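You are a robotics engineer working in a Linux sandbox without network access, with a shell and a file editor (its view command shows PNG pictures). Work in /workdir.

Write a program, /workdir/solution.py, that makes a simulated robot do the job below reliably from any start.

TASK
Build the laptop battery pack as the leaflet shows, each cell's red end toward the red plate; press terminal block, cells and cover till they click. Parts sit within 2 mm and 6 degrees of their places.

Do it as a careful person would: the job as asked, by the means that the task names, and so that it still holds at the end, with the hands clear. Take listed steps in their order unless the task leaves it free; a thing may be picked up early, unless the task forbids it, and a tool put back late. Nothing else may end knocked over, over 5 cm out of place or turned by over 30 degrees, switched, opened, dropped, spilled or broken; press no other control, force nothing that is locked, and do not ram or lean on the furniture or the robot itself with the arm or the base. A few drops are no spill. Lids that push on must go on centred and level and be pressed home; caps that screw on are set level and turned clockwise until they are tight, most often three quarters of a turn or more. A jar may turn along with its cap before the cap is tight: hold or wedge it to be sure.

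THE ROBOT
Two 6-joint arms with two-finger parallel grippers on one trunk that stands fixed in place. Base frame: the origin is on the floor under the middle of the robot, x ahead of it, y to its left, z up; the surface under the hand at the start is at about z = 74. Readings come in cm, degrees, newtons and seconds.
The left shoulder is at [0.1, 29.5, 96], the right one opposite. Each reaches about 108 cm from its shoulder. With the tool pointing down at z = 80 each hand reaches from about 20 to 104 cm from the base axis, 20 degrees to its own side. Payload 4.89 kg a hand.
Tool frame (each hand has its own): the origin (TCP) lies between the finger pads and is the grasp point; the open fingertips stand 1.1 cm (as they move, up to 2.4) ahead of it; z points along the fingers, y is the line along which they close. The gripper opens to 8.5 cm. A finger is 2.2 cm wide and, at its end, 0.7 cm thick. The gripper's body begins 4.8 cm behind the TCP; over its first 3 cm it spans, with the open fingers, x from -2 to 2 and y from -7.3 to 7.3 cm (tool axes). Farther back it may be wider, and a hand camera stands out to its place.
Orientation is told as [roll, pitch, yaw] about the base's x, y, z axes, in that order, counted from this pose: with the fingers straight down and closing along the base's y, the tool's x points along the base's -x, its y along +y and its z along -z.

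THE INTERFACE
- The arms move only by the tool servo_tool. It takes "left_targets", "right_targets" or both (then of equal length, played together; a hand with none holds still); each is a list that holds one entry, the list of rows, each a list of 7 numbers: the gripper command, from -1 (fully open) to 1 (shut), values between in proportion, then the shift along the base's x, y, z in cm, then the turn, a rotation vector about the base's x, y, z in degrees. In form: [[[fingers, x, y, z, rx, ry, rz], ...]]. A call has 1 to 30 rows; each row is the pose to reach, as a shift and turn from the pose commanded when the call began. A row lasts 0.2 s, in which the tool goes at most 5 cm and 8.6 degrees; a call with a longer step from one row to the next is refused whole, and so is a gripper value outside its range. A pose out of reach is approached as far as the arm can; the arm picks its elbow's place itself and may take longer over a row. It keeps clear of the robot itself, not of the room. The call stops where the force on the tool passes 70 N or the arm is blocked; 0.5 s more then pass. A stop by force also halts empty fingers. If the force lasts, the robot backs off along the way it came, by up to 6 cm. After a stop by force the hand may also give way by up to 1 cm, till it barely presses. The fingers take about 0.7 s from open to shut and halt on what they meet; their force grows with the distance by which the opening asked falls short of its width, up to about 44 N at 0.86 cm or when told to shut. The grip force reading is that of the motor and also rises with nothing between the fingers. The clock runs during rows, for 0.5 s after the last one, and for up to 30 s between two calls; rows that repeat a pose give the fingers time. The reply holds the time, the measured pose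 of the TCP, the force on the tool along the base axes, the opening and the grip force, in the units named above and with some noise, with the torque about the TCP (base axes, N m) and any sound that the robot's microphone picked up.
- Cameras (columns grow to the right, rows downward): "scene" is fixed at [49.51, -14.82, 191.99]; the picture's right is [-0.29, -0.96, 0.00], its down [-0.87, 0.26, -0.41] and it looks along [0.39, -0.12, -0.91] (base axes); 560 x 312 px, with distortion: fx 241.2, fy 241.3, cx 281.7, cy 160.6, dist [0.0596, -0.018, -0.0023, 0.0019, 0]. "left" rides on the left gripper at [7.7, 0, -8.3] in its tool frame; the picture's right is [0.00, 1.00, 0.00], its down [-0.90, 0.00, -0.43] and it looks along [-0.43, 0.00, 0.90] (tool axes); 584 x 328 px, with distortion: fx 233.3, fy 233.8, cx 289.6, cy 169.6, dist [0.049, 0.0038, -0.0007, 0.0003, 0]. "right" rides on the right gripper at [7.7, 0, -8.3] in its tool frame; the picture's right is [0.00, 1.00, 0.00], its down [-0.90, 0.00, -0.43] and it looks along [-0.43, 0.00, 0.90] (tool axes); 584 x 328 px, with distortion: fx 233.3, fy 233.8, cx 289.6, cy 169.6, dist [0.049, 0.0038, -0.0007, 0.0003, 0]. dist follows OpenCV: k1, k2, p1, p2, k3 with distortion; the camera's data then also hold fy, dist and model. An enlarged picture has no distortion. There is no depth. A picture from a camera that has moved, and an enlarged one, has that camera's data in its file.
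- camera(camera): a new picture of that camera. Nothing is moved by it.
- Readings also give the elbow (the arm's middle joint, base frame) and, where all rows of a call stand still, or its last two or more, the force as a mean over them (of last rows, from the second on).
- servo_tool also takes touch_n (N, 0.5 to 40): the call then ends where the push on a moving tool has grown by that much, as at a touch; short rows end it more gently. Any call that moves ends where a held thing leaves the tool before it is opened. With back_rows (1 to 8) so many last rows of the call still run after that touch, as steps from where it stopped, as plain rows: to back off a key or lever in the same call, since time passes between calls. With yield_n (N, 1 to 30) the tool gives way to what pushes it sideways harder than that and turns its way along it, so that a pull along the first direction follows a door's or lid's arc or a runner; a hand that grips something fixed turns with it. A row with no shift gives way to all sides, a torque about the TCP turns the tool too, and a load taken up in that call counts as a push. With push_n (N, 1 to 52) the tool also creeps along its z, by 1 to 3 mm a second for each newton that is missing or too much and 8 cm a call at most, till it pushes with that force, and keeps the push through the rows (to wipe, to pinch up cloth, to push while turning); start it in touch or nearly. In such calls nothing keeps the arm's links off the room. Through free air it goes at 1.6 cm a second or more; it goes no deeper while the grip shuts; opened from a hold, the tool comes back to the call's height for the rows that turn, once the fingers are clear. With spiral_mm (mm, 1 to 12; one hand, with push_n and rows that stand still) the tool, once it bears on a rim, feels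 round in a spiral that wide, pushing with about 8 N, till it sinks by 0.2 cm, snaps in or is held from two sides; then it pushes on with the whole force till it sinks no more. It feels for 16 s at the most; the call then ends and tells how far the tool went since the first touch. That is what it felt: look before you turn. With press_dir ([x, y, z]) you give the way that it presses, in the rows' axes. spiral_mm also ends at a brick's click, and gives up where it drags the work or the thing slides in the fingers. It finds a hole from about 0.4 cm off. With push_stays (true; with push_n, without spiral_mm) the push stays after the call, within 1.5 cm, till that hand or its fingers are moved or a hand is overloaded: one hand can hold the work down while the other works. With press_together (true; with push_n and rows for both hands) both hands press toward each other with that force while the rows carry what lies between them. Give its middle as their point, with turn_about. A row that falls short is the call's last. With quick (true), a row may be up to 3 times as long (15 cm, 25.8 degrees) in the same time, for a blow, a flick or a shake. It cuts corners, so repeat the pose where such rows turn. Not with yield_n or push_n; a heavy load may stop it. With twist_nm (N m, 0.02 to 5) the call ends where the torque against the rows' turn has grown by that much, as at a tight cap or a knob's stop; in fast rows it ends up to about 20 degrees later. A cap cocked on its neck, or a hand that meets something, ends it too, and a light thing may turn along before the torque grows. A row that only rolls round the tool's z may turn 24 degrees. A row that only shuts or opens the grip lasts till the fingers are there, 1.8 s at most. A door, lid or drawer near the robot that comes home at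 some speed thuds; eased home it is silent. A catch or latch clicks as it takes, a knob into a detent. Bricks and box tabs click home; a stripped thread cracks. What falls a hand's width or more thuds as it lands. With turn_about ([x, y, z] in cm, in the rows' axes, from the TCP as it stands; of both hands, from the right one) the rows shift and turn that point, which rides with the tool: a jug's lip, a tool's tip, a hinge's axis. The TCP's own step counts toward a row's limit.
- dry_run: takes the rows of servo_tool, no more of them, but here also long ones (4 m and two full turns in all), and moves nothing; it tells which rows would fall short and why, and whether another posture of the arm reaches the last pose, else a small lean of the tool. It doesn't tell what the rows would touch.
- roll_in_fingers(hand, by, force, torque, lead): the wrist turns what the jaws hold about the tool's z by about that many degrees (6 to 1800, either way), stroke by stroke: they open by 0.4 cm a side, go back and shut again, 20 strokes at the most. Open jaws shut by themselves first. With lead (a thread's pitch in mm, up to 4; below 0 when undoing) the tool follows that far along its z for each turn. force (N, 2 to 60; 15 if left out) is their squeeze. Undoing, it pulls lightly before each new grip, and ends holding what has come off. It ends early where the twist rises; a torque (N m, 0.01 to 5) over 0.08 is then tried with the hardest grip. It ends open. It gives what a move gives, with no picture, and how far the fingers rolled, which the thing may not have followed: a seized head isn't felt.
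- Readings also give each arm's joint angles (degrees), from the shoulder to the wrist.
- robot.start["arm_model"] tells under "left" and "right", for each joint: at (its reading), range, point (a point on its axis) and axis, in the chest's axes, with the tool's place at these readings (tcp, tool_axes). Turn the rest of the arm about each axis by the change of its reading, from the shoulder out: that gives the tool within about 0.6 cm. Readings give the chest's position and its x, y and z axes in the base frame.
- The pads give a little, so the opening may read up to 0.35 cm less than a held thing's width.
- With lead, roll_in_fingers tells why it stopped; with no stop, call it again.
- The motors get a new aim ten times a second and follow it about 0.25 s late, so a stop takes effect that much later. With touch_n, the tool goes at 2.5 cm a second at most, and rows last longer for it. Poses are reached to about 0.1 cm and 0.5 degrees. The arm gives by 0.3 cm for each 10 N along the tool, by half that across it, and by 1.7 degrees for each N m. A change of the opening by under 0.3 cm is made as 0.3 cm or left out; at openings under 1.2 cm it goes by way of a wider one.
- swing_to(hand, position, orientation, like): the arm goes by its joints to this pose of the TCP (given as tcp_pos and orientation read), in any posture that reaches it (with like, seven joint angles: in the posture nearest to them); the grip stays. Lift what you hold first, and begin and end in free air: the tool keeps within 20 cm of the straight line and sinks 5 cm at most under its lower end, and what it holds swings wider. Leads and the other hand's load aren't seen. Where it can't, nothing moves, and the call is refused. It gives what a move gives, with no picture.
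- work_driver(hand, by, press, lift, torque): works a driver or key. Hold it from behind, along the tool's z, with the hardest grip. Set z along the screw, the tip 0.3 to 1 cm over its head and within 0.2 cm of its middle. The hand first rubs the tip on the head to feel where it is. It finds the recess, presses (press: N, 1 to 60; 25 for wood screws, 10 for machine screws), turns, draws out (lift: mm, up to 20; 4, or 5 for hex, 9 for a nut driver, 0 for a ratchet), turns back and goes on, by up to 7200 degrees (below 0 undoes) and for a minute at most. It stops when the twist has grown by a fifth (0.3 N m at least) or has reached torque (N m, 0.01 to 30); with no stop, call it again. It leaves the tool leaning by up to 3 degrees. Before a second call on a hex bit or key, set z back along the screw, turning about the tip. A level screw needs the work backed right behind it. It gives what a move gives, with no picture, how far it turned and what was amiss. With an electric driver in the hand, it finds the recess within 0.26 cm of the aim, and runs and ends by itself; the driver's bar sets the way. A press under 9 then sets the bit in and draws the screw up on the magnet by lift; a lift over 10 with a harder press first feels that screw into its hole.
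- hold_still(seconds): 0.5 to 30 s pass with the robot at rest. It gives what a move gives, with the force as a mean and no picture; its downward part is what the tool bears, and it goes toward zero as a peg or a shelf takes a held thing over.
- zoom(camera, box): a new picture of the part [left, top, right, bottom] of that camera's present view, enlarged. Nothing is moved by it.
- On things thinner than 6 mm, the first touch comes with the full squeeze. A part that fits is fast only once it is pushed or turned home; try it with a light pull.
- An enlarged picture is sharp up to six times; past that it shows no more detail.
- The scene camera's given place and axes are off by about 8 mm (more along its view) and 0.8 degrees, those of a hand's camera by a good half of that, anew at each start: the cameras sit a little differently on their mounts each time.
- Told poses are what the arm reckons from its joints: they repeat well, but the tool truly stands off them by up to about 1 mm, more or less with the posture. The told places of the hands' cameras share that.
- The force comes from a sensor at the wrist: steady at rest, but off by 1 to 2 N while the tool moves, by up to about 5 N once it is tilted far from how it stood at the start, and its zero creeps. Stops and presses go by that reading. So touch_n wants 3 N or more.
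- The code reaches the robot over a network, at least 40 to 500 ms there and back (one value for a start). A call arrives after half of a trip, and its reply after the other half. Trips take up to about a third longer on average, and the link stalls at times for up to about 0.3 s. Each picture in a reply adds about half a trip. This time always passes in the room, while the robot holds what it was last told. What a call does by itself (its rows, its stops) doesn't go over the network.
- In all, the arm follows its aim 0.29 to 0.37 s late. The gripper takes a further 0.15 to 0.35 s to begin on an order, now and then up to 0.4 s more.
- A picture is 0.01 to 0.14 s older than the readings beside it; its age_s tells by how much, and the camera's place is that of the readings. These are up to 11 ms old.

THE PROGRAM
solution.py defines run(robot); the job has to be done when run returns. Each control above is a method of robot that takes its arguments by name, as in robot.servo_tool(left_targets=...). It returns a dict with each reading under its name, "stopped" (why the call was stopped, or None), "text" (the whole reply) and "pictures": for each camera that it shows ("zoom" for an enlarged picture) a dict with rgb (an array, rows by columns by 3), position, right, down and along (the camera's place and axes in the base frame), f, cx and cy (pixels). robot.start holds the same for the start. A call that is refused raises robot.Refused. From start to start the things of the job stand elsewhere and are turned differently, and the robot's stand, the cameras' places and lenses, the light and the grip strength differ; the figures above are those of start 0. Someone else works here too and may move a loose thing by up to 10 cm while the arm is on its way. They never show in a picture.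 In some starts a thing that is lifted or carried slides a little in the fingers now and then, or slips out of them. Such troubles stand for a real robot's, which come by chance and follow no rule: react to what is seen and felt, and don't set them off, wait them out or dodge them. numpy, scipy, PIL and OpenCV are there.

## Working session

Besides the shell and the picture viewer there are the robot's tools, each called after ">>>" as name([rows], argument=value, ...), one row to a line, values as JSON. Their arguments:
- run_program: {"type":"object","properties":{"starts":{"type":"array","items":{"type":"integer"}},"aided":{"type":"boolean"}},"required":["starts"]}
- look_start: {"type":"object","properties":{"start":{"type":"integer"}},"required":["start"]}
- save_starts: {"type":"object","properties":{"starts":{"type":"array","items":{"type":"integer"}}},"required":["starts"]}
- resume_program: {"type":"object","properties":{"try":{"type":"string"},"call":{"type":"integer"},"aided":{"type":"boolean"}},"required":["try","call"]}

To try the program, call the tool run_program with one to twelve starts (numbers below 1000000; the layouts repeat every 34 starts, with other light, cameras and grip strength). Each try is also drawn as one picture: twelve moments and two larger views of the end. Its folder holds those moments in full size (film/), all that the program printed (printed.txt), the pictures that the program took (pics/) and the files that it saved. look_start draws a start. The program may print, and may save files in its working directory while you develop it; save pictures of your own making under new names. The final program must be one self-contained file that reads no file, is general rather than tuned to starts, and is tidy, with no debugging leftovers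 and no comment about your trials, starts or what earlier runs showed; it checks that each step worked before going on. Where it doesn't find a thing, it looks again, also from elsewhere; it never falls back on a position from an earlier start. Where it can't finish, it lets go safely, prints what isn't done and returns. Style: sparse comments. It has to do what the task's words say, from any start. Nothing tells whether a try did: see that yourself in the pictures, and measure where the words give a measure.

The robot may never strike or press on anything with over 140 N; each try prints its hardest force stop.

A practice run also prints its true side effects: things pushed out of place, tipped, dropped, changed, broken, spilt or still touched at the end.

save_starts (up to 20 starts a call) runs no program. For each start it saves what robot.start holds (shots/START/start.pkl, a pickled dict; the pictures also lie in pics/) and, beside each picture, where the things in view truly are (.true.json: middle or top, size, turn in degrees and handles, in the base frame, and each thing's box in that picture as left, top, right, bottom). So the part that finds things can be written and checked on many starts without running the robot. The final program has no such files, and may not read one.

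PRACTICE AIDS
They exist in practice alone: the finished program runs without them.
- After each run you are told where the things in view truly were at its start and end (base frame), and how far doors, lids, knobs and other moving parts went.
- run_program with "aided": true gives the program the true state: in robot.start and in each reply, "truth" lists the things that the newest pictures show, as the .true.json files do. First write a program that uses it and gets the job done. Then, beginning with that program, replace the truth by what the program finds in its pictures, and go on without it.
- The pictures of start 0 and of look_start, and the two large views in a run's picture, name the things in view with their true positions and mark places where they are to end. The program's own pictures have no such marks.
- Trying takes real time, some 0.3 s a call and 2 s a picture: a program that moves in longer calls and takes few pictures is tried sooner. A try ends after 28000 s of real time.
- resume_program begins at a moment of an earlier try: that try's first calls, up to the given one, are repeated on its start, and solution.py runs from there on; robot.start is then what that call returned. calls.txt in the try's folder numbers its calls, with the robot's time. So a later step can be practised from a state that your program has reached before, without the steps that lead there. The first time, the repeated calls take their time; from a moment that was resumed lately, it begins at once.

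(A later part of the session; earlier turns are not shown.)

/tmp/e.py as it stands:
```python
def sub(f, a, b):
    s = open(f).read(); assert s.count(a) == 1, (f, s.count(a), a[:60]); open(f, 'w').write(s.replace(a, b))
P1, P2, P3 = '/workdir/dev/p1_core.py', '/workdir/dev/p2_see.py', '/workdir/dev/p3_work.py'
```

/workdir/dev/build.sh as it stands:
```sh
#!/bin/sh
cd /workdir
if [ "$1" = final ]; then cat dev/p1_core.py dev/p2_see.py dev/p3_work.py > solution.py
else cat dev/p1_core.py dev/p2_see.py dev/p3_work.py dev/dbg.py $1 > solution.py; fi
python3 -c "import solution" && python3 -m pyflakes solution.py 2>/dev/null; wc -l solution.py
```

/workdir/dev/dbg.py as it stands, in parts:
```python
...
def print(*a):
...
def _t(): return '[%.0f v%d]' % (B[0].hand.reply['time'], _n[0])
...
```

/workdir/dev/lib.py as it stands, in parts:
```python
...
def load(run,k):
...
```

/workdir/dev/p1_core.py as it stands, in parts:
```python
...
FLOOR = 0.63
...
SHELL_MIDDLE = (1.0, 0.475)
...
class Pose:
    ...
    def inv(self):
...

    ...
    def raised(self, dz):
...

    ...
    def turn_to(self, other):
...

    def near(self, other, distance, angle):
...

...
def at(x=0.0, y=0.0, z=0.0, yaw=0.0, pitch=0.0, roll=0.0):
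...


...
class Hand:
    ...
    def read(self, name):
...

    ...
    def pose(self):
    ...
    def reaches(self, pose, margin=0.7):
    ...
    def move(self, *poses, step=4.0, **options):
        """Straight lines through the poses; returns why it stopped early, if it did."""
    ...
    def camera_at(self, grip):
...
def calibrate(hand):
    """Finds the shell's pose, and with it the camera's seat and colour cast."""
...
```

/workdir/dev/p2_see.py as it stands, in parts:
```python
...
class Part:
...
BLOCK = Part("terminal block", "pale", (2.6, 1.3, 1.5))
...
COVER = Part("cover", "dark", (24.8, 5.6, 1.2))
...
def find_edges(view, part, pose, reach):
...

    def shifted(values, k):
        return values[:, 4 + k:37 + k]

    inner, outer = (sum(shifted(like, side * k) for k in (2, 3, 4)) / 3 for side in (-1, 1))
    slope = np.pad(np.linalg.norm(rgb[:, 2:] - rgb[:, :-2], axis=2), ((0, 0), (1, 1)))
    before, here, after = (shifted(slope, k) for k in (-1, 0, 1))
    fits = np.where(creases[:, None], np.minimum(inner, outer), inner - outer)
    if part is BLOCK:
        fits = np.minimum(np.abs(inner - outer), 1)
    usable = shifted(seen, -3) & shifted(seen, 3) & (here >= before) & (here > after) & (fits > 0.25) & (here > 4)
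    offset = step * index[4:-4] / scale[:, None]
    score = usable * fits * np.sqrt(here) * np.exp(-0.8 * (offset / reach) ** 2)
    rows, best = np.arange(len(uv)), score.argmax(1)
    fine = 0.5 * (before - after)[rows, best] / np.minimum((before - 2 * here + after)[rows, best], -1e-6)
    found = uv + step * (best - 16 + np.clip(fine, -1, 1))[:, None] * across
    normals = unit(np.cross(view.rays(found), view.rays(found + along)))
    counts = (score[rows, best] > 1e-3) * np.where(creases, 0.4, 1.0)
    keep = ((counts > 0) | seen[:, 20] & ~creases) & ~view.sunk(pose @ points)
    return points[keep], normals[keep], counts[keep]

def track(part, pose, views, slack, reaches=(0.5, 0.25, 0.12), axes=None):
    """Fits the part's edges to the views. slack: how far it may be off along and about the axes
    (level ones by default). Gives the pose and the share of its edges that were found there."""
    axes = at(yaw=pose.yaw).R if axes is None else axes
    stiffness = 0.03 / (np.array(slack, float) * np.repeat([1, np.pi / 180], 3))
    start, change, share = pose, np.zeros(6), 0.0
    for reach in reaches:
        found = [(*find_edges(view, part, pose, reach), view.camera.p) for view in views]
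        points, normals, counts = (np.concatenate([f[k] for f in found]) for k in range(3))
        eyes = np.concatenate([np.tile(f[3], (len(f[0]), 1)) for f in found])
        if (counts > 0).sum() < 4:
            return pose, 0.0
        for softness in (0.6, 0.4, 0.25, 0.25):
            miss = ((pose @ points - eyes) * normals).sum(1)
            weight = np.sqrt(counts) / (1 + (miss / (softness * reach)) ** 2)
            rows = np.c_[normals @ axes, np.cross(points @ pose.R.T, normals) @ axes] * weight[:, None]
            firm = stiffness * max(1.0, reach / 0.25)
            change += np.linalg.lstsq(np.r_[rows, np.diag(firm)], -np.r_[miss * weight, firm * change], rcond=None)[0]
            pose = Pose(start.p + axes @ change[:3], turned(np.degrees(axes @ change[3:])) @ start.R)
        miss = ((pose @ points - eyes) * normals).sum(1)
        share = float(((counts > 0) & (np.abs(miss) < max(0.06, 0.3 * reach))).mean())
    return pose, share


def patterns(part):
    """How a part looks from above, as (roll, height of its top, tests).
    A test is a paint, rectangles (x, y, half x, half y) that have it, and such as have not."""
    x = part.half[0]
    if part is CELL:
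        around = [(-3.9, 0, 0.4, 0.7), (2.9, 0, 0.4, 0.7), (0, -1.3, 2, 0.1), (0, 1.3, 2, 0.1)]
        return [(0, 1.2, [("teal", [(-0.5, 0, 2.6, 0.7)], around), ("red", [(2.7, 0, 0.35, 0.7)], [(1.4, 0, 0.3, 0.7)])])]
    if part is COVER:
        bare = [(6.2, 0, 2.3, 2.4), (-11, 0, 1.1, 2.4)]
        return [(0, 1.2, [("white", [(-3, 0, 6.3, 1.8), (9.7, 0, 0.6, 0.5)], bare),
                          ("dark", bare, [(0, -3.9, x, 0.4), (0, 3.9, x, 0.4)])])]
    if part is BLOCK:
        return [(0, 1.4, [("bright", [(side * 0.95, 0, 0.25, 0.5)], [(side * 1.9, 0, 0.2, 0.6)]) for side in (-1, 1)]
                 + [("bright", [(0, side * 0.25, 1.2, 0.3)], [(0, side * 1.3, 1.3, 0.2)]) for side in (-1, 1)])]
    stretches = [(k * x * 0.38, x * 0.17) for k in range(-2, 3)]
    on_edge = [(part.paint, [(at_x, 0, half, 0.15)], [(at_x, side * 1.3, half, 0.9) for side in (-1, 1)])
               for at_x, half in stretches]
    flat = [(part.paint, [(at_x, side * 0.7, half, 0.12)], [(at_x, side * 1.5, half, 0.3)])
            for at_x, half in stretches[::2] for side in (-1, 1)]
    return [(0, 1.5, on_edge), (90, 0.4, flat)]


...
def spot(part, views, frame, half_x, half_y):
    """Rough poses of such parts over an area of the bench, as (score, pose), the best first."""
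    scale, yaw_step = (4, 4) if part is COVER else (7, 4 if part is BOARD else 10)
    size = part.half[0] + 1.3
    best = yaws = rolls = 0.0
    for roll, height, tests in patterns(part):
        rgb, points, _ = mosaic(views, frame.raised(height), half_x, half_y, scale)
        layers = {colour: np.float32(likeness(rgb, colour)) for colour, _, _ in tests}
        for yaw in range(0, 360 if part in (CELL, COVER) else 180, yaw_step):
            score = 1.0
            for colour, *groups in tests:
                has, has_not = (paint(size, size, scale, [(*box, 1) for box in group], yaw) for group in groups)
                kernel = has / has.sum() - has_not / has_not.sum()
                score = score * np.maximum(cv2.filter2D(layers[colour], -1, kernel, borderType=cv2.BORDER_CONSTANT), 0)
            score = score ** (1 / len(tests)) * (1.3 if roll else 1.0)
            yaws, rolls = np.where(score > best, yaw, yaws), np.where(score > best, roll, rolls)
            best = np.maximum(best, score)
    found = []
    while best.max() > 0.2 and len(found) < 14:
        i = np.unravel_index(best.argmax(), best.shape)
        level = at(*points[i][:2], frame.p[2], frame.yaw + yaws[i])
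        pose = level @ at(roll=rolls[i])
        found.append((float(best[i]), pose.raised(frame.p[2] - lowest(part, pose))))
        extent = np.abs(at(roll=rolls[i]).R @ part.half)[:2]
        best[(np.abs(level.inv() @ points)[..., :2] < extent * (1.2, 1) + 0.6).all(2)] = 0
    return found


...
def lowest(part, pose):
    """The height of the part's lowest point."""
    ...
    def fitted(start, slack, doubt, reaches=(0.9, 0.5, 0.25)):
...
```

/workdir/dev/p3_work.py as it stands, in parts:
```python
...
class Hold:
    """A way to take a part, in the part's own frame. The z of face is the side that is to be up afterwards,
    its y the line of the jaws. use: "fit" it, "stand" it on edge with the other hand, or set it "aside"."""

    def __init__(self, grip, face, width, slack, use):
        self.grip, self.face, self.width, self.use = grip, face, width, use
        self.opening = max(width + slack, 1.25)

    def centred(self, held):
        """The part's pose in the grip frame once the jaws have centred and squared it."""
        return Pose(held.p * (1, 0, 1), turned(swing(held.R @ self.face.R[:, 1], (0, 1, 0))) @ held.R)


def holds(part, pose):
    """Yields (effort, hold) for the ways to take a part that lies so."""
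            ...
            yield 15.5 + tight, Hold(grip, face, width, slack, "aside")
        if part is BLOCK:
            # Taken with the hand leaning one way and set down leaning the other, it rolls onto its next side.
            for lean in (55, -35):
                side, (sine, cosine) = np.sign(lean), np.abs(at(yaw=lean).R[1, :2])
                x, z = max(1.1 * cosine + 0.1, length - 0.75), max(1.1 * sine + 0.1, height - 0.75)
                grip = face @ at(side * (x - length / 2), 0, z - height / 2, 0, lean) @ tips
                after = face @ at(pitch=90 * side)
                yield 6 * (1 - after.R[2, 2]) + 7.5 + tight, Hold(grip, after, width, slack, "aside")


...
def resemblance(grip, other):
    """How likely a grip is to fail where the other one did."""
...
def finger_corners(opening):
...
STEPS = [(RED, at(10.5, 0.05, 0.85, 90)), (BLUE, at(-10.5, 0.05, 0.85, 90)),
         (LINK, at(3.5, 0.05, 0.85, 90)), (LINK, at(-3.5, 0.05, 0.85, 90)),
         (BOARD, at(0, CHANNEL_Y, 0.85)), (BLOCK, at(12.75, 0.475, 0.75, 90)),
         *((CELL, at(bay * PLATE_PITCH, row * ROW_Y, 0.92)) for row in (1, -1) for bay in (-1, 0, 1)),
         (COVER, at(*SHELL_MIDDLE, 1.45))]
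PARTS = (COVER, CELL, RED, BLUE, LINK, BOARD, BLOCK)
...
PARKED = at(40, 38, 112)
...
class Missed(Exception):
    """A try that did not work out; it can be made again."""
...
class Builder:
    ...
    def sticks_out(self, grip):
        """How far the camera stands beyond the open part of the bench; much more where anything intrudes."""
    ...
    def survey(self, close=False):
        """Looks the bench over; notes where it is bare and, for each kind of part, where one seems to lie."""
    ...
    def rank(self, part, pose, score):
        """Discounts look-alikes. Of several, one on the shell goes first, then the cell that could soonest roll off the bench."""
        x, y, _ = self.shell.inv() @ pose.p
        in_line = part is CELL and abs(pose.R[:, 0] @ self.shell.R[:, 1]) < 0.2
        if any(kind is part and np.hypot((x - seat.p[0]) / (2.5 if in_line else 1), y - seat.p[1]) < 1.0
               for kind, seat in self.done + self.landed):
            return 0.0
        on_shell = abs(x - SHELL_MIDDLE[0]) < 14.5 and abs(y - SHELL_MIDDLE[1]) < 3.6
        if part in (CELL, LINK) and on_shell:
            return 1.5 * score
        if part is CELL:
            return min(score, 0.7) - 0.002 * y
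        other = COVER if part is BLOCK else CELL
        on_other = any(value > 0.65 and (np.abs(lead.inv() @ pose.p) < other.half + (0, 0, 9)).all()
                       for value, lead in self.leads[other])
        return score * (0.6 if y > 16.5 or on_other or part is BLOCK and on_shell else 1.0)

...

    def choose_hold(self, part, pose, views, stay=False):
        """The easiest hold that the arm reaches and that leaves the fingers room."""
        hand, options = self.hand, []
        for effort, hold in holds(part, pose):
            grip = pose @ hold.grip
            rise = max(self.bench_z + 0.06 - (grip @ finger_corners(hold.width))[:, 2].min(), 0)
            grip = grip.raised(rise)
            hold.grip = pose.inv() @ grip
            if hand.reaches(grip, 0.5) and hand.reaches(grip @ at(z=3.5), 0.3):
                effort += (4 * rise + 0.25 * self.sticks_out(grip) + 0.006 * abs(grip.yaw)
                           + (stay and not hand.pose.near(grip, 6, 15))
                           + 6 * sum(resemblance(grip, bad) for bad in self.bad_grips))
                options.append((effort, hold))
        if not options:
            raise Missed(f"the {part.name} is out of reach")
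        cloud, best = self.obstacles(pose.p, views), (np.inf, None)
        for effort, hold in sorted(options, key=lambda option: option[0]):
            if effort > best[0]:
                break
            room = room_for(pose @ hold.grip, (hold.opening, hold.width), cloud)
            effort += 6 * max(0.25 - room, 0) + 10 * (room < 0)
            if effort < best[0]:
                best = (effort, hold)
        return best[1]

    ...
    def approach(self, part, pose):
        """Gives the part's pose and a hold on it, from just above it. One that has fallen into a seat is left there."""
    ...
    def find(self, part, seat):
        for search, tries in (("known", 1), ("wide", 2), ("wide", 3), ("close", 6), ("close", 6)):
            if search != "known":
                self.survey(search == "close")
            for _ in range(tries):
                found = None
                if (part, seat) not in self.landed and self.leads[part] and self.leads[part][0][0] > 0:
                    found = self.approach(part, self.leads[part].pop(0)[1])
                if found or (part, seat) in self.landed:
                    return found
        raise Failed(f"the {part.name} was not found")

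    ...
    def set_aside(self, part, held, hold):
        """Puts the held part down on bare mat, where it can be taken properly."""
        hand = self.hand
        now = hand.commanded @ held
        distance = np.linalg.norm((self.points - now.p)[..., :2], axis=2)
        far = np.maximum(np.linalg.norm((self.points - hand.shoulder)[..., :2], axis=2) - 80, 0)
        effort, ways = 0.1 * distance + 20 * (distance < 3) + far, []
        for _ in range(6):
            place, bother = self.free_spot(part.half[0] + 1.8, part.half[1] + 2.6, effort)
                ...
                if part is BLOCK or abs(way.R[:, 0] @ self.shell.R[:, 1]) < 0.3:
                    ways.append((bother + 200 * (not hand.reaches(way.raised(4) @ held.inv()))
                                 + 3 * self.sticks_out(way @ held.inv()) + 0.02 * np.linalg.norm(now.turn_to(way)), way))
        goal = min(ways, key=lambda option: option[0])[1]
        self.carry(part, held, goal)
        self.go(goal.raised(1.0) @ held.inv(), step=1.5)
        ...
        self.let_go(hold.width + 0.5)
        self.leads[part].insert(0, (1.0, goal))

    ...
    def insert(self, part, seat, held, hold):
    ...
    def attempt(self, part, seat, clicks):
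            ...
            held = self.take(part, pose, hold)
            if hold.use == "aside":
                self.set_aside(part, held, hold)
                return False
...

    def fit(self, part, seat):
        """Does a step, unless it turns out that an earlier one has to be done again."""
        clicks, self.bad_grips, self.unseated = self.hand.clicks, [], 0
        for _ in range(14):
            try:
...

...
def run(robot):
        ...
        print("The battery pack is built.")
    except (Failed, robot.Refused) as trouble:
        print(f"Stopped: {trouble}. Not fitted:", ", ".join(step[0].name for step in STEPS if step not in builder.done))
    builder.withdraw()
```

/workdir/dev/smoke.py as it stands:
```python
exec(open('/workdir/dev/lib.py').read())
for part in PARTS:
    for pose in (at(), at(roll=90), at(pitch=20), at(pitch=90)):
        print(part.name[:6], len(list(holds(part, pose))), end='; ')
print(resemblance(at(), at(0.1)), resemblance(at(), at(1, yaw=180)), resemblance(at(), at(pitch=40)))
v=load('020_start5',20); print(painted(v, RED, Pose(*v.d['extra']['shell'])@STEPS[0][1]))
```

```bash
cd /workdir/dev; cat > /tmp/fix.py <<'EOF'
exec(open('/tmp/e.py').read())
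sub(P3, '''its y the line of the jaws. use: "fit" it, "stand" it on edge with the other hand, or set it "aside"."""''',
 '''its y the line of the jaws. use: "fit" it, "stand" it on edge with the other hand, "roll" it over or set it "aside"."""''')
sub(P3, '''7.5 + tight, Hold(grip, after, width, slack, "aside")''', '''7.5 + tight, Hold(grip, after, width, slack, "roll")''')
sub(P3, '''    def choose_hold(self, part, pose, views, stay=False):
        """The easiest hold that the arm reaches and that leaves the fingers room."""
        hand, options = self.hand, []
        for effort, hold in holds(part, pose):
            grip = pose @ hold.grip
            rise = max(self.bench_z + 0.06 - (grip @ finger_corners(hold.width))[:, 2].min(), 0)
            grip = grip.raised(rise)
            hold.grip = pose.inv() @ grip
            if hand.reaches(grip, 0.5) and hand.reaches(grip @ at(z=3.5), 0.3):
                effort += (4 * rise + 0.25 * self.sticks_out(grip) + 0.006 * abs(grip.yaw)
                           + (stay and not hand.pose.near(grip, 6, 15))
                           + 6 * sum(resemblance(grip, bad) for bad in self.bad_grips))
                options.append((effort, hold))
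        if not options:
''', '''    def feasible(self, pose, options):
        """Yields (effort, hold) for those holds on a part lying so that the arm can take clear of the bench."""
        hand = self.hand
        for effort, hold in options:
            grip = pose @ hold.grip
            rise = max(self.bench_z + 0.06 - (grip @ finger_corners(hold.width))[:, 2].min(), 0)
            grip = grip.raised(rise)
            hold.grip = pose.inv() @ grip
            if (rise < 0.5 and hand.camera_at(grip).p[2] > self.bench_z + 4.3
                    and hand.reaches(grip, 0.5) and hand.reaches(grip @ at(z=3.5), 0.3)):
                yield effort + 4 * rise + 0.25 * self.sticks_out(grip) + 0.006 * abs(grip.yaw), hold

    def awkwardness(self, part, pose):
        """The least effort of a hold that gets a part lying so nearer to being fitted."""
        useful = (option for option in holds(part, pose) if option[1].use != "aside")
        return min((effort for effort, _ in self.feasible(pose, useful)), default=50.0)

    def choose_hold(self, part, pose, views, stay=False):
        """The easiest hold that leaves the fingers room."""
        options = [(effort + (stay and not self.hand.pose.near(pose @ hold.grip, 6, 15))
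                    + 6 * sum(resemblance(pose @ hold.grip, bad) for bad in self.bad_grips), hold)
                   for effort, hold in self.feasible(pose, holds(part, pose))]
        if not options:
''')
sub(P3, '''                    ways.append((bother + 200 * (not hand.reaches(way.raised(4) @ held.inv()))
                                 + 3 * self.sticks_out(way @ held.inv()) + 0.02 * np.linalg.norm(now.turn_to(way)), way))
''', '''                    ways.append((bother + 200 * (not hand.reaches(way.raised(4) @ held.inv()))
                                 + 3 * self.sticks_out(way @ held.inv()) + 4 * self.awkwardness(part, way)
                                 + 0.02 * np.linalg.norm(now.turn_to(way)), way))
''')
sub(P3, '''            if hold.use == "aside":
                self.set_aside''', '''            if hold.use in ("roll", "aside"):
                self.set_aside''')
sub(P3, "for _ in range(14):", "for _ in range(18):")
sub(P2, '''    start, change, share = pose, np.zeros(6), 0.0
    for reach in reaches:
        found =''', '''    start, change, share = pose, np.zeros(6), 0.0
    for reach in reaches:
        if any((np.abs(pose.inv() @ view.camera.p) < part.half + 1).all() for view in views):
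            return pose, 0.0
        found =''')
sub(P2, '''    if part is BLOCK:
        return [(0, 1.4, [("bright", [(side * 0.95, 0, 0.25, 0.5)], [(side * 1.9, 0, 0.2, 0.6)]) for side in (-1, 1)]
                 + [("bright", [(0, side * 0.25, 1.2, 0.3)], [(0, side * 1.3, 1.3, 0.2)]) for side in (-1, 1)])]
''', '''    if part is BLOCK:
        return [(0, height, [("bright", [(side * (end - 0.35), 0, 0.25, 0.5)], [(side * (end + 0.6), 0, 0.2, 0.6)]) for side in (-1, 1)]
                 + [("bright", [(0, side * 0.25, end - 0.1, 0.3)], [(0, side * 1.3, end, 0.2)]) for side in (-1, 1)])
                for end, height in ((x, 1.4), (0.7, 2 * x))]
''')
EOF
python3 /tmp/fix.py; python3 smoke.py; echo; grep -n "survey\|=====" /workdir/runs/023_start1/log.txt | tail -12; ls /workdir/runs/023_start1 | grep survey | tail -40 | tr '\n' ' '
```

```text
cover 500; cover 500; cover 500; cover 1000; cell 280; cell 280; cell 280; cell 280; plus p 200; plus p 208; plus p 200; plus p 200; minus  200; minus  208; minus  200; minus  200; link p 200; link p 208; link p 200; link p 200; protec 100; protec 104; protec 100; protec 200; termin 216; termin 216; termin 216; termin 216; 1.0 0.5 0.0
0.0

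71:[466 v59] survey cove:0.95,0.47 cell:0.74,0.74,0.72,0.72,0.70,0.68,0.31 plus: minu:1.28 link:0.92,0.87 prot:0.84 term:1.01,0.77
85:[556 v67] survey cove:0.95,0.47 cell:0.74,0.74,0.72,0.72,0.70,0.68,0.32 plus: minu:0.99 link:0.92,0.88 prot:0.84 term:1.07,0.61
95:[616 v72] ===== 2 link plate
105:[647 v77] ===== 3 link plate
115:[677 v82] ===== 4 protection board
124:[710 v89] survey cove:0.97,0.47 cell:0.74,0.74,0.72,0.72,0.70,0.68,0.29 plus: minu: link: prot:0.97 term:1.04,0.51
141:[814 v95] ===== 5 terminal block
149:[844 v101] survey cove:0.92,0.43 cell:0.74,0.74,0.72,0.72,0.70,0.68,0.62 plus: minu: link: prot: term:0.94,0.54
157:[879 v107] survey cove:0.95,0.43 cell:0.74,0.74,0.72,0.72,0.70,0.68,0.59 plus: minu: link: prot: term:0.53,0.43
162:[917 v115] survey cove:0.95,0.43 cell:0.74,0.74,0.72,0.72,0.70,0.68,0.60 plus: minu: link: prot: term:0.55,0.44
169:[974 v133] survey cove:0.97,0.46 cell:0.74,0.74,0.72,0.72,0.70,0.68,0.64 plus: minu: link: prot: term:0.62,0.39
182:[1056 v157] survey cove:0.97,0.45 cell:0.74,0.74,0.72,0.72,0.70,0.68,0.63 plus: minu: link: prot: term:0.63,0.43
v086_survey.pkl v087_survey.pkl v088_survey.pkl v089_survey.pkl v098_survey.pkl v099_survey.pkl v100_survey.pkl v101_survey.pkl v104_survey.pkl v105_survey.pkl v106_survey.pkl v107_survey.pkl v112_survey.pkl v113_survey.pkl v114_survey.pkl v115_survey.pkl v122_survey.pkl v123_survey.pkl v124_survey.pkl v125_survey.pkl v126_survey.pkl v127_survey.pkl v128_survey.pkl v129_survey.pkl v130_survey.pkl v131_survey.pkl v132_survey.pkl v133_survey.pkl v146_survey.pkl v147_survey.pkl v148_survey.pkl v149_survey.pkl v150_survey.pkl v151_survey.pkl v152_survey.pkl v153_survey.pkl v154_survey.pkl v155_survey.pkl v156_survey.pkl v157_survey.pkl 
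```

```bash
cd /workdir/dev; cat > /tmp/t.py <<'EOF'
exec(open('/workdir/dev/lib.py').read())
for ks in ([86,87,88,89],[104,105,106,107],[112,113,114,115],list(range(122,134))):
    views=[load('023_start1',k) for k in ks]
    shell=Pose(*views[0].d['extra']['shell'])
    area = (shell @ at(6, -1.5, -FLOOR), 38, 21.5)
    print(ks[0],[(round(s,2),np.round((shell.inv()@p).p[:2],1).tolist(), round((shell.inv()@p).yaw)) for s,p in spot(BLOCK,views,*area)[:5]])
EOF
python3 /tmp/t.py
```

```text
86 [(1.06, [15.3, 0.8], 90), (1.04, [-20.1, 0.5], 60), (0.96, [7.9, 9.8], 40), (0.93, [-13.0, 0.5], 90), (0.71, [8.4, 19.5], 40)]
104 [(1.12, [-9.9, -5.8], 0), (1.04, [15.1, 1.1], 90), (1.02, [7.7, 10.1], 130), (0.94, [-13.1, 0.6], 90), (0.74, [10.0, 19.5], 40)]
112 [(1.16, [-9.9, -5.8], 90), (1.04, [15.1, 1.1], 90), (1.02, [7.7, 10.1], 130), (0.91, [-13.1, 0.6], 90), (0.73, [10.7, 19.5], 40)]
122 [(1.17, [-9.7, -5.8], 170), (0.95, [7.6, 10.1], 130), (0.71, [-13.7, 0.9], 90), (0.66, [-11.0, -2.5], 120), (0.66, [-11.0, 3.8], 50)]
```

```bash
cd /workdir/dev; cat > /tmp/fix.py <<'EOF'
exec(open('/tmp/e.py').read())
sub(P2, 'as (roll, height of its top, tests).', 'as (roll, height of its top, weight, tests).')
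sub(P2, 'return [(0, 1.2, [("teal"', 'return [(0, 1.2, 1.0, [("teal"')
sub(P2, '''        return [(0, 1.2, [("white", [(-3, 0, 6.3, 1.8), (9.7, 0, 0.6, 0.5)], bare),
                          ("dark",''', '''        return [(0, 1.2, 1.0, [("white", [(-3, 0, 6.3, 1.8), (9.7, 0, 0.6, 0.5)], bare),
                               ("dark",''')
sub(P2, '''        return [(0, height, [("bright", [(side * (end - 0.35), 0, 0.25, 0.5)], [(side * (end + 0.6), 0, 0.2, 0.6)]) for side in (-1, 1)]
                 + [("bright", [(0, side * 0.25, end - 0.1, 0.3)], [(0, side * 1.3, end, 0.2)]) for side in (-1, 1)])
                for end, height in ((x, 1.4), (0.7, 2 * x))]
''', '''        return [(0, height, weight,
                 [("bright", [(side * (end - 0.35), 0, 0.25, 0.5)], [(side * (end + 0.6), 0, 0.2, 0.6)]) for side in (-1, 1)]
                 + [("bright", [(0, side * 0.25, end - 0.1, 0.3)], [(0, side * 1.3, end, 0.2)]) for side in (-1, 1)])
                for end, height, weight in ((x, 1.4, 1.0), (0.7, 2 * x, 0.75))]
''')
sub(P2, "return [(0, 1.5, on_edge), (90, 0.4, flat)]", "return [(0, 1.5, 1.0, on_edge), (90, 0.4, 1.3, flat)]")
sub(P2, "for roll, height, tests in patterns(part):", "for roll, height, weight, tests in patterns(part):")
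sub(P2, "score = score ** (1 / len(tests)) * (1.3 if roll else 1.0)", "score = weight * score ** (1 / len(tests))")
sub(P3, "on_shell = abs(x - SHELL_MIDDLE[0]) < 14.5 and", "on_shell = abs(x - SHELL_MIDDLE[0]) < 15.0 and")
EOF
python3 /tmp/fix.py; cat > /tmp/t.py <<'EOF'
exec(open('/workdir/dev/lib.py').read())
import re, types
from multiprocessing import Pool
def job(a):
    run, ks = a
    views=[load(run,k) for k in ks]
    shell=Pose(*views[0].d['extra']['shell'])
    b=Builder.__new__(Builder); b.shell=shell; b.done=STEPS[:views[0].d['extra']['done']]; b.landed=[]; b.leads={p:[] for p in PARTS}
    area = (shell @ at(6, -1.5, -FLOOR), 38, 21.5)
    for part in (COVER, BLOCK):
        b.leads[part]=sorted(((b.rank(part,p,s),p) for s,p in spot(part,views,*area)),key=lambda l:-l[0])
    return run,ks[0],[(round(s,2),np.round((shell.inv()@p).p[:2]).astype(int).tolist()) for s,p in b.leads[BLOCK][:3]]
jobs=[('023_start1',[104,105,106,107])]
seen=set()
for d in sorted(glob.glob('/workdir/runs/0[12]*_start*'))[::-1]:
    run=os.path.basename(d); s=run.split('_')[1]
    ks=sorted(int(os.path.basename(f)[1:4]) for f in glob.glob(d+'/v*_survey.pkl'))[:4]
    if len(ks)==4 and s not in seen and run>='016': seen.add(s); jobs.append((run,ks))
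with Pool(6) as p:
    for r in p.map(job,jobs): print(*r)
EOF
python3 /tmp/t.py
```

```text
023_start1 104 [(0.84, [-10, -6]), (0.47, [15, 1]), (0.46, [8, 10])]
023_start9 11 [(0.98, [-1, -13]), (0.66, [-17, -13]), (0.65, [-20, -13])]
023_start18 11 [(0.92, [-18, 8]), (0.56, [-22, -8]), (0.56, [-19, -11])]
023_start15 11 [(0.88, [0, -15]), (0.61, [-21, -14]), (0.55, [-20, -12])]
023_start14 11 [(0.79, [31, 0]), (0.57, [-21, -9]), (0.57, [-19, -8])]
023_start13 11 [(0.9, [16, 11]), (0.53, [-20, -13]), (0.51, [-21, -10])]
023_start12 11 [(1.02, [-21, 2]), (0.58, [-22, -8]), (0.58, [-19, -8])]
023_start10 11 [(0.98, [19, 5]), (0.6, [-23, -13]), (0.58, [-23, -16])]
023_start1 11 [(1.06, [-20, 0]), (0.58, [-20, -15]), (0.56, [24, -21])]
022_start0 11 [(0.83, [-26, -6]), (0.56, [-21, -7]), (0.55, [-21, -10])]
021_start2 11 [(0.95, [-22, -15]), (0.53, [-16, -10]), (0.52, [-14, -9])]
020_start5 11 [(0.68, [-21, -7]), (0.66, [-22, -10]), (0.65, [-18, -7])]
020_start17 11 [(0.92, [0, -6]), (0.57, [-21, -9]), (0.57, [-18, -9])]
020_start11 11 [(0.92, [19, -16]), (0.64, [-22, -15]), (0.61, [-19, -16])]
018_start8 11 [(0.94, [6, 7]), (0.6, [-17, -11]), (0.6, [-17, -7])]
018_start6 11 [(0.9, [28, -10]), (0.58, [-21, -9]), (0.57, [-21, -12])]
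018_start4 11 [(1.03, [23, -1]), (0.66, [-21, -6]), (0.65, [-23, -9])]
018_start19 11 [(0.79, [-1, -17]), (0.58, [-21, -7]), (0.56, [-22, -10])]
018_start16 11 [(0.94, [5, 8]), (0.6, [-21, -8]), (0.59, [-23, -9])]
```

```bash
cd /workdir/dev; grep -n "survey" /workdir/runs/020_start5/log.txt | head -5; grep -A14 "===== 5" /workdir/runs/020_start5/log.txt | cut -c1-170; python3 - <<'EOF'
import json,glob
for f in glob.glob('/workdir/shots/5/pics/*scene.true.json'):
    for t in json.load(open(f)):
        if isinstance(t,dict) and ('block' in t['name'] or 'shell' in t['name'] or 'cover' in t['name']): print(t)
EOF
```

```text
5:[68 v14] survey cove:0.82,0.50 cell:0.74,0.74,0.72,0.71,0.70,0.68,0.28 plus:0.57,0.30 minu:0.88 link:0.85,0.61 prot:0.70 term:0.68,0.66
34:[197 v31] survey cove:0.86,0.47 cell:0.74,0.74,0.72,0.71,0.70,0.68,0.28 plus: minu: link:0.85,0.58 prot:0.71 term:0.68,0.68
67:[339 v52] survey cove:0.86,0.44 cell:0.74,0.74,0.72,0.71,0.70,0.68,0.54 plus: minu: link: prot: term:0.60,0.59
72:[375 v58] survey cove:0.84,0.44 cell:0.74,0.74,0.72,0.71,0.70,0.68,0.53 plus: minu: link: prot: term:0.95,0.58
140:[632 v84] survey cove:0.82,0.36 cell:1.29,0.71,0.68 plus: minu: link: prot: term:
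[318 v46] ===== 5 terminal block
[321 v47]  rec1 (-21.45 -10.20 0.10 | -180.0 -0.1 74.5) 0.48 true-est [34.2  18.55  0.17] yaw -52.5 tilt 0
[325 v48]  rec2 (-22.28 -10.23 0.74 | 109.2 6.5 -105.8) 0.46 true-est [-34.23 -10.71 -16.59] yaw 127.7 tilt 0
[339 v52] survey cove:0.86,0.44 cell:0.74,0.74,0.72,0.71,0.70,0.68,0.54 plus: minu: link: prot: term:0.60,0.59
[349 v53]  rec1 (5.63 17.84 0.07 | 0.3 -0.2 22.7) 1.18 true-est [-0.08 -0.01 -0.09] yaw -0.7 tilt 0
[354 v54]  rec2 (5.61 17.78 0.15 | 0.7 -0.3 22.4) 1.20 true-est [-0.04  0.03 -0.18] yaw -0.4 tilt 0
[354 v54]  hold (0.00 0.00 2.66 | 0.0 0.0 90.0) open 4.00 fit yaw 22
the terminal block was not gripped - trying again
[375 v58] survey cove:0.84,0.44 cell:0.74,0.74,0.72,0.71,0.70,0.68,0.53 plus: minu: link: prot: term:0.95,0.58
[381 v59]  rec1 (1.14 11.91 0.08 | 0.2 -0.2 27.8) 1.15 true-est [ 0.01 -0.02 -0.1 ] yaw -0.9 tilt 0
[386 v60]  rec2 (1.15 11.95 0.05 | 0.5 -0.1 27.7) 1.16 true-est [-0.01 -0.05 -0.07] yaw -0.7 tilt 0
[386 v60]  hold (0.00 0.00 2.66 | 0.0 0.0 90.0) open 4.00 fit yaw 28
[394 v60]  taken 2.59
      route [ 1. 12.] [17.  5.] [13.  6.] [13.  0.]
[398 v61]  inhand (0.01 -0.01 -0.01 | -0.0 0.0 -0.0) true-est [-0.09  0.04 -0.08] yaw -0.1 tilt 1
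```

```bash
cd /workdir/dev; cat > /tmp/fix.py <<'EOF'
exec(open('/tmp/e.py').read())
sub(P3, '''        for search, tries in (("known", 1), ("wide", 2), ("wide", 3), ("close", 6), ("close", 6)):
            if search != "known":
                self.survey(search == "close")
            for _ in range(tries):
                found = None
                if (part, seat) not in self.landed and self.leads[part] and self.leads[part][0][0] > 0:
                    found = self.approach(part, self.leads[part].pop(0)[1])
                if found or (part, seat) in self.landed:
''', '''        """Follows the leads to such a part, looking the bench over anew when they come to nothing."""
        tried = []
        for search, tries in (("known", 1), ("wide", 2), ("wide", 4), ("close", 6), ("close", 6)):
            if search != "known":
                self.survey(search == "close")
            leads = self.leads[part]
            leads.sort(key=lambda lead: -lead[0] * 0.7 ** sum(np.linalg.norm(lead[1].p - place) < 2.5 for place in tried))
            for _ in range(tries):
                found = None
                if (part, seat) not in self.landed and leads and leads[0][0] > 0:
                    tried.append(leads[0][1].p)
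                    found = self.approach(part, leads.pop(0)[1])
                if found or (part, seat) in self.landed:
''')
sub(P3, "self.leads[part].insert(0, (1.0, goal))", "self.leads[part].insert(0, (2.0, goal))")
sub(P3, '''    except (Failed, robot.Refused) as trouble:
        print(f"Stopped''', '''    except Exception as trouble:
        print(f"Stopped''')
EOF
python3 /tmp/fix.py; cat >> dbg.py <<'EOF'
_bd = Builder.build
def _build(self):
    try: _bd(self)
    except Failed: raise
    except Exception:
        import traceback; print('Stopped CRASH', traceback.format_exc()[-900:]); raise
Builder.build = _build
EOF
cat > /tmp/t.py <<'EOF'
exec(open('/workdir/dev/lib.py').read())
import types,time
start=pickle.load(open('/workdir/shots/13/start.pkl','rb'))
b=Builder(types.SimpleNamespace(start=start))
v=load('023_start1',104)
ks=sorted(glob.glob('/workdir/runs/023_start13/v*.pkl'))
v=load('023_start13',len(ks)); b.shell=Pose(*v.d['extra']['shell']); b.hand.correction=Pose(*v.d['corr'])
for place in ((18,0),(0,-10),(-15,6),(5,8),(22,-8)):
    t=time.time(); out=[]
    for yaw in range(0,360,30):
        way=b.shell@at(*place,0,yaw,0,90); way=way.raised(b.bench_z-lowest(BLOCK,way))
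        out.append(b.awkwardness(BLOCK,way))
    print(place,np.round(out,1),round(time.time()-t,1))
for nm,att in (('end',at(pitch=90)),('end2',at(pitch=-90)),('upside',at(roll=180)),('up',at())):
    out=[]
    for yaw in range(0,360,30):
        way=b.shell@at(5,-8,0,yaw)@att; way=way.raised(b.bench_z-lowest(BLOCK,way))
        out.append(b.awkwardness(BLOCK,way))
    print(nm,np.round(out,1))
# standing block recognition
for k in (108,109,110,111): print(k, os.path.basename(glob.glob(f'/workdir/runs/023_start1/v{k:03d}*')[0]))
EOF
python3 /tmp/t.py
```

```text
(18, 0) [14.  13.9 15.   8.   8.2 14.2 14.  13.9  8.2  8.   7.9 13.9] 1.0
(0, -10) [ 7.9  7.7 13.7 10.4  7.9  7.7 14.   8.4  7.9  8.   7.9  7.7] 0.6
(-15, 6) [ 7.5  7.7  7.9  8.  13.7 13.9 14.  13.9 13.7 13.5  7.9  7.7] 0.5
(5, 8) [ 7.5  7.7  7.9  8.  13.7 13.9 14.  13.9 13.7  8.   7.9  7.7] 0.5
(22, -8) [14.  14.2 14.3  8.   8.2 13.9 14.   8.4  7.9  8.   9.8 13.9] 0.5
end [ 8.   7.9  8.4 14.   8.4  7.9  8.   7.9  7.7  7.5 13.9 13.7]
end2 [ 8.   7.9  7.7  7.5 13.9 13.7  8.   7.9  8.4 14.   8.4  7.9]
upside [13.5 13.9 13.7 13.5 13.9 13.7 13.5 13.9 13.7 13.5 13.9 13.7]
up [0.  0.2 0.4 0.5 0.4 0.2 0.  0.2 0.4 0.5 0.4 0.2]
108 v108_examine.pkl
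109 v109_examine.pkl
110 v110_examine.pkl
111 v111_examine.pkl
```

```bash
cd /workdir/dev; cat > x_block.py <<'EOF'


_plan = [['end'], ['side', 'on'], ['end']]
_now = []
_holds = holds
_inaside = [False]
def holds(part, pose):
    for e, h in _holds(part, pose):
        if not _now or _inaside[0]: yield e, h
        elif h.use == 'roll' and (_now[0] == 'end' and abs(h.face.R[0, 2]) > .9 or _now[0] == 'side' and abs(h.face.R[1, 2]) > .9 or _now[0] == 'on' and h.face.R[2, 2] < -.9): yield 0, h
_sa = Builder.set_aside
def _sa2(self, part, held, hold):
    _inaside[0] = True
    try: _sa(self, part, held, hold)
    finally: _inaside[0] = False
    if _now and hold.use == 'roll':
        print(_t(), ' ! FORCED', _now.pop(0))
        if not _now: self.leads[part] = []
Builder.set_aside = _sa2
_ins = Builder.insert
def _ins2(self, part, seat, held, hold):
    if _plan:
        self.set_aside(part, held, hold); _now.extend(_plan.pop(0)); raise Missed('cycle')
    _ins(self, part, seat, held, hold)
Builder.insert = _ins2
def _b(self):
    self.helper.move(PARKED)
    self.hand.move(at(*self.hand.aim[:2], 112))
    self.shell = calibrate(self.hand)
    _now.extend(_plan.pop(0))
    self.fit(*STEPS[5])
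_bd = _b
EOF
./build.sh dev/x_block.py; python3 smoke.py
```

```text
1633 solution.py
cover 500; cover 500; cover 500; cover 1000; cell 280; cell 280; cell 280; cell 280; plus p 200; plus p 208; plus p 200; plus p 200; minus  200; minus  208; minus  200; minus  200; link p 200; link p 208; link p 200; link p 200; protec 100; protec 104; protec 100; protec 200; termin 216; termin 216; termin 216; termin 216; 1.0 0.5 0.0
0.0
```

>>> run_program(starts=[13,1,5,14], aided=true)

```text
start 13: the program ran to its end; ended at 894 s after 269 calls; force stops 0; side effects: none; picture: runs/024_start13/film.png
truly, at the start (base frame, cm): blue minus plate middle [72.0, -8.6, 75.4], turned -83.0 degrees; yellow link plate middle [72.8, -14.9, 75.4], turned -83.0 degrees; yellow link plate middle [71.6, -5.4, 75.4], turned -83.0 degrees; red plus plate middle [72.4, -11.7, 75.4], turned -83.0 degrees; protection board middle [71.2, -2.2, 75.3], turned 7.0 degrees; white terminal block middle [92.8, -37.8, 74.7], turned 106.0 degrees; lithium cell middle [62.7, -24.2, 74.9], turned -91.0 degrees; lithium cell middle [62.6, -36.1, 74.9], turned -98.0 degrees; lithium cell middle [67.2, -21.9, 74.9], turned 97.0 degrees; lithium cell middle [87.9, -44.8, 74.9], turned -115.0 degrees; lithium cell middle [69.9, -34.8, 75.4], turned -110.0 degrees; lithium cell middle [74.9, -56.4, 74.9], turned 155.0 degrees; battery pack cover middle [94.0, -20.1, 74.6], turned -76.0 degrees; laptop drive middle [32.0, -60.0, 90.3], turned -83.0 degrees; cell cradle middle [70.1, -36.3, 74.5], turned -93.0 degrees; slotted parts stand middle [72.0, -8.6, 74.5], turned -83.0 degrees
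truly, at the end (base frame, cm): blue minus plate middle [72.0, -8.6, 75.4], turned -83.0 degrees; yellow link plate middle [72.8, -14.9, 75.4], turned -83.0 degrees; yellow link plate middle [71.6, -5.4, 75.4], turned -83.0 degrees; red plus plate middle [72.4, -11.7, 75.4], turned -83.0 degrees; protection board middle [71.2, -2.2, 75.3], turned 7.0 degrees; white terminal block middle [83.8, -40.7, 74.7], turned 0.0 degrees; lithium cell middle [62.7, -24.2, 74.9], turned -91.0 degrees; lithium cell middle [62.6, -36.1, 74.9], turned -98.0 degrees; lithium cell middle [67.2, -21.9, 74.9], turned 97.0 degrees; lithium cell middle [87.9, -44.8, 74.9], turned -115.0 degrees; lithium cell middle [69.9, -34.8, 75.4], turned -110.0 degrees; lithium cell middle [74.9, -56.4, 74.9], turned 155.0 degrees; battery pack cover middle [94.0, -20.1, 74.6], turned -76.0 degrees; cell cradle middle [70.1, -36.3, 74.5], turned -93.0 degrees; battery pack shell middle [82.5, -23.0, 75.2], turned -90.0 degrees; slotted parts stand middle [72.0, -8.6, 74.5], turned -83.0 degrees
cycle - trying again
the hand met something on its way - trying again
the hand met something on its way - trying again
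the hand met something on its way - trying again
the hand met something on its way - trying again
the hand met something on its way - trying again
the hand met something on its way - trying again
the hand met something on its way - trying again
the hand met something on its way - trying again
the hand met something on its way - trying again
the hand met something on its way - trying again
the hand met something on its way - trying again
the hand met something on its way - trying again
the hand met something on its way - trying again
the hand met something on its way - trying again
the hand met something on its way - trying again
Stopped: the terminal block could not be fitted. Not fitted: plus plate, minus plate, link plate, link plate, protection board, terminal block, cell, cell, cell, cell, cell, cell, cover

start 1: the program ran to its end; ended at 626 s after 256 calls; force stops 0; side effects: none; picture: runs/024_start1/film.png
truly, at the start (base frame, cm): blue minus plate middle [57.9, -9.7, 75.4], turned -94.0 degrees; yellow link plate middle [57.4, -16.1, 75.4], turned -94.0 degrees; yellow link plate middle [58.1, -6.5, 75.4], turned -94.0 degrees; red plus plate middle [57.6, -12.9, 75.4], turned -94.0 degrees; protection board middle [58.3, -3.3, 75.3], turned -4.0 degrees; white terminal block middle [72.5, -1.7, 74.7], turned 58.0 degrees; lithium cell middle [60.4, -34.5, 75.4], turned -78.0 degrees; lithium cell middle [62.4, -57.7, 74.9], turned 155.0 degrees; lithium cell middle [70.3, -53.3, 74.9], turned -73.0 degrees; lithium cell middle [52.7, -30.6, 74.9], turned 101.0 degrees; lithium cell middle [50.1, -45.4, 74.9], turned -34.0 degrees; lithium cell middle [82.0, -43.8, 74.9], turned -89.0 degrees; battery pack cover middle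 [83.2, -19.6, 74.6], turned -97.0 degrees; wireless card middle [38.0, -73.0, 90.1], turned -83.0 degrees; wireless card middle [33.0, -73.0, 90.1], turned -90.0 degrees; slotted parts stand middle [57.9, -9.7, 74.5], turned -94.0 degrees
truly, at the end (base frame, cm): blue minus plate middle [57.9, -9.7, 75.4], turned -94.0 degrees; yellow link plate middle [57.4, -16.1, 75.4], turned -94.0 degrees; yellow link plate middle [58.1, -6.5, 75.4], turned -94.0 degrees; red plus plate middle [57.6, -12.9, 75.4], turned -94.0 degrees; protection board middle [58.3, -3.3, 75.3], turned -4.0 degrees; white terminal block middle [72.6, -34.7, 75.4], turned -89.0 degrees; lithium cell middle [60.4, -34.5, 75.4], turned -78.0 degrees; lithium cell middle [70.3, -53.3, 74.9], turned -73.0 degrees; lithium cell middle [52.7, -30.6, 74.9], turned 101.0 degrees; lithium cell middle [50.1, -45.4, 74.9], turned -34.0 degrees; lithium cell middle [82.0, -43.8, 74.9], turned -89.0 degrees; battery pack cover middle [83.2, -19.6, 74.6], turned -97.0 degrees; battery pack shell middle [72.5, -23.0, 75.2], turned -90.0 degrees; cell cradle middle [60.0, -36.0, 74.5], turned -90.0 degrees; battery leaflet middle [101.6, -28.8, 87.3], turned -98.0 degrees; slotted parts stand middle [57.9, -9.7, 74.5], turned -94.0 degrees
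cycle - trying again
cycle - trying again
The battery pack is built.

start 5: the program ran to its end; ended at 1155 s after 327 calls; force stops 0; side effects: none; picture: runs/024_start5/film.png
truly, at the start (base frame, cm): blue minus plate middle [56.5, -17.6, 75.4], turned -105.0 degrees; yellow link plate middle [54.8, -23.8, 75.4], turned -105.0 degrees; yellow link plate middle [57.3, -14.5, 75.4], turned -105.0 degrees; red plus plate middle [55.6, -20.7, 75.4], turned -105.0 degrees; protection board middle [58.2, -11.4, 75.3], turned -15.0 degrees; white terminal block middle [84.9, -37.6, 74.7], turned -158.0 degrees; lithium cell middle [56.7, -31.2, 74.9], turned -116.0 degrees; lithium cell middle [47.3, -30.5, 74.9], turned -144.0 degrees; lithium cell middle [48.0, -41.9, 74.9], turned -102.0 degrees; lithium cell middle [67.2, -57.2, 74.9], turned -9.0 degrees; lithium cell middle [77.0, -48.1, 74.9], turned 61.0 degrees; lithium cell middle [61.5, -66.0, 74.9], turned -55.0 degrees; battery pack cover middle [75.0, -16.4, 74.6], turned -92.0 degrees; cell cradle middle [55.0, -46.0, 74.5], turned -90.0 degrees; slotted parts stand middle [56.5, -17.6, 74.5], turned -105.0 degrees; battery pack shell middle [67.5, -33.0, 75.2], turned -90.0 degrees
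truly, at the end (base frame, cm): blue minus plate middle [56.5, -17.6, 75.4], turned -105.0 degrees; yellow link plate middle [54.8, -23.8, 75.4], turned -105.0 degrees; yellow link plate middle [57.3, -14.5, 75.4], turned -105.0 degrees; red plus plate middle [55.6, -20.7, 75.4], turned -105.0 degrees; protection board middle [58.2, -11.4, 75.3], turned -15.0 degrees; white terminal block middle [71.0, -50.8, 74.7], turned 180.0 degrees; lithium cell middle [56.7, -31.2, 74.9], turned -116.0 degrees; lithium cell middle [47.3, -30.5, 74.9], turned -144.0 degrees; lithium cell middle [48.0, -41.9, 74.9], turned -102.0 degrees; lithium cell middle [67.2, -57.2, 74.9], turned -9.0 degrees; lithium cell middle [77.0, -48.1, 74.9], turned 61.0 degrees; battery pack cover middle [75.0, -16.4, 74.6], turned -92.0 degrees; cell cradle middle [55.0, -46.0, 74.5], turned -90.0 degrees; battery pack shell middle [67.5, -33.0, 75.2], turned -90.0 degrees; battery leaflet middle [98.7, -31.8, 87.3], turned -90.0 degrees; slotted parts stand middle [56.5, -17.6, 74.5], turned -105.0 degrees
cycle - trying again
the hand met something on its way - trying again
the hand met something on its way - trying again
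the hand met something on its way - trying again
the hand met something on its way - trying again
the hand met something on its way - trying again
the hand met something on its way - trying again
the hand met something on its way - trying again
the hand met something on its way - trying again
the hand met something on its way - trying again
the hand met something on its way - trying again
the hand met something on its way - trying again
the hand met something on its way - trying again
the hand met something on its way - trying again
the hand met something on its way - trying again
the hand met something on its way - trying again
Stopped: the terminal block could not be fitted. Not fitted: plus plate, minus plate, link plate, link plate, protection board, terminal block, cell, cell, cell, cell, cell, cell, cover

start 14: the program ran to its end; ended at 917 s after 269 calls; force stops 0; side effects: none; picture: runs/024_start14/film.png
truly, at the start (base frame, cm): blue minus plate middle [62.8, -8.3, 75.4], turned -79.0 degrees; yellow link plate middle [64.1, -14.6, 75.4], turned -79.0 degrees; yellow link plate middle [62.2, -5.1, 75.4], turned -79.0 degrees; red plus plate middle [63.5, -11.4, 75.4], turned -79.0 degrees; protection board middle [61.6, -2.0, 75.3], turned 11.0 degrees; white terminal block middle [72.0, -53.4, 74.7], turned -160.0 degrees; lithium cell middle [75.5, -47.0, 74.9], turned 82.0 degrees; lithium cell middle [54.2, -11.0, 74.9], turned -96.0 degrees; lithium cell middle [65.5, -28.1, 74.9], turned -90.0 degrees; lithium cell middle [59.7, -29.5, 75.4], turned 93.0 degrees; lithium cell middle [51.8, -22.8, 74.9], turned -107.0 degrees; lithium cell middle [51.8, -35.0, 74.9], turned -98.0 degrees; battery pack cover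 middle [83.1, -22.6, 74.6], turned -86.0 degrees; cell cradle middle [61.2, -36.6, 74.5], turned -85.0 degrees; wireless card middle [38.0, -73.0, 90.1], turned -83.0 degrees; slotted parts stand middle [62.8, -8.3, 74.5], turned -79.0 degrees
truly, at the end (base frame, cm): blue minus plate middle [62.8, -8.3, 75.4], turned -79.0 degrees; yellow link plate middle [64.1, -14.6, 75.4], turned -79.0 degrees; yellow link plate middle [62.2, -5.1, 75.4], turned -79.0 degrees; red plus plate middle [63.5, -11.4, 75.4], turned -79.0 degrees; protection board middle [61.6, -2.0, 75.3], turned 11.0 degrees; white terminal block middle [69.3, -42.3, 74.7], turned 0.0 degrees; lithium cell middle [75.5, -47.0, 74.9], turned 82.0 degrees; lithium cell middle [54.2, -11.0, 74.9], turned -96.0 degrees; lithium cell middle [65.5, -28.1, 74.9], turned -90.0 degrees; lithium cell middle [59.7, -29.5, 75.4], turned 93.0 degrees; lithium cell middle [51.8, -22.8, 74.9], turned -107.0 degrees; lithium cell middle [51.8, -35.0, 74.9], turned -98.0 degrees; battery pack cover middle [83.1, -22.6, 74.6], turned -86.0 degrees; cell cradle middle [61.2, -36.6, 74.5], turned -85.0 degrees; battery pack shell middle [72.5, -23.0, 75.2], turned -90.0 degrees; battery leaflet middle [101.7, -36.1, 87.3], turned -79.0 degrees
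cycle - trying again
the hand met something on its way - trying again
the hand met something on its way - trying again
the hand met something on its way - trying again
the hand met something on its way - trying again
the hand met something on its way - trying again
the hand met something on its way - trying again
the hand met something on its way - trying again
the hand met something on its way - trying again
the hand met something on its way - trying again
the hand met something on its way - trying again
the hand met something on its way - trying again
the hand met something on its way - trying again
the hand met something on its way - trying again
the hand met something on its way - trying again
the hand met something on its way - trying again
Stopped: the terminal block could not be fitted. Not fitted: plus plate, minus plate, link plate, link plate, protection board, terminal block, cell, cell, cell, cell, cell, cell, cover
```

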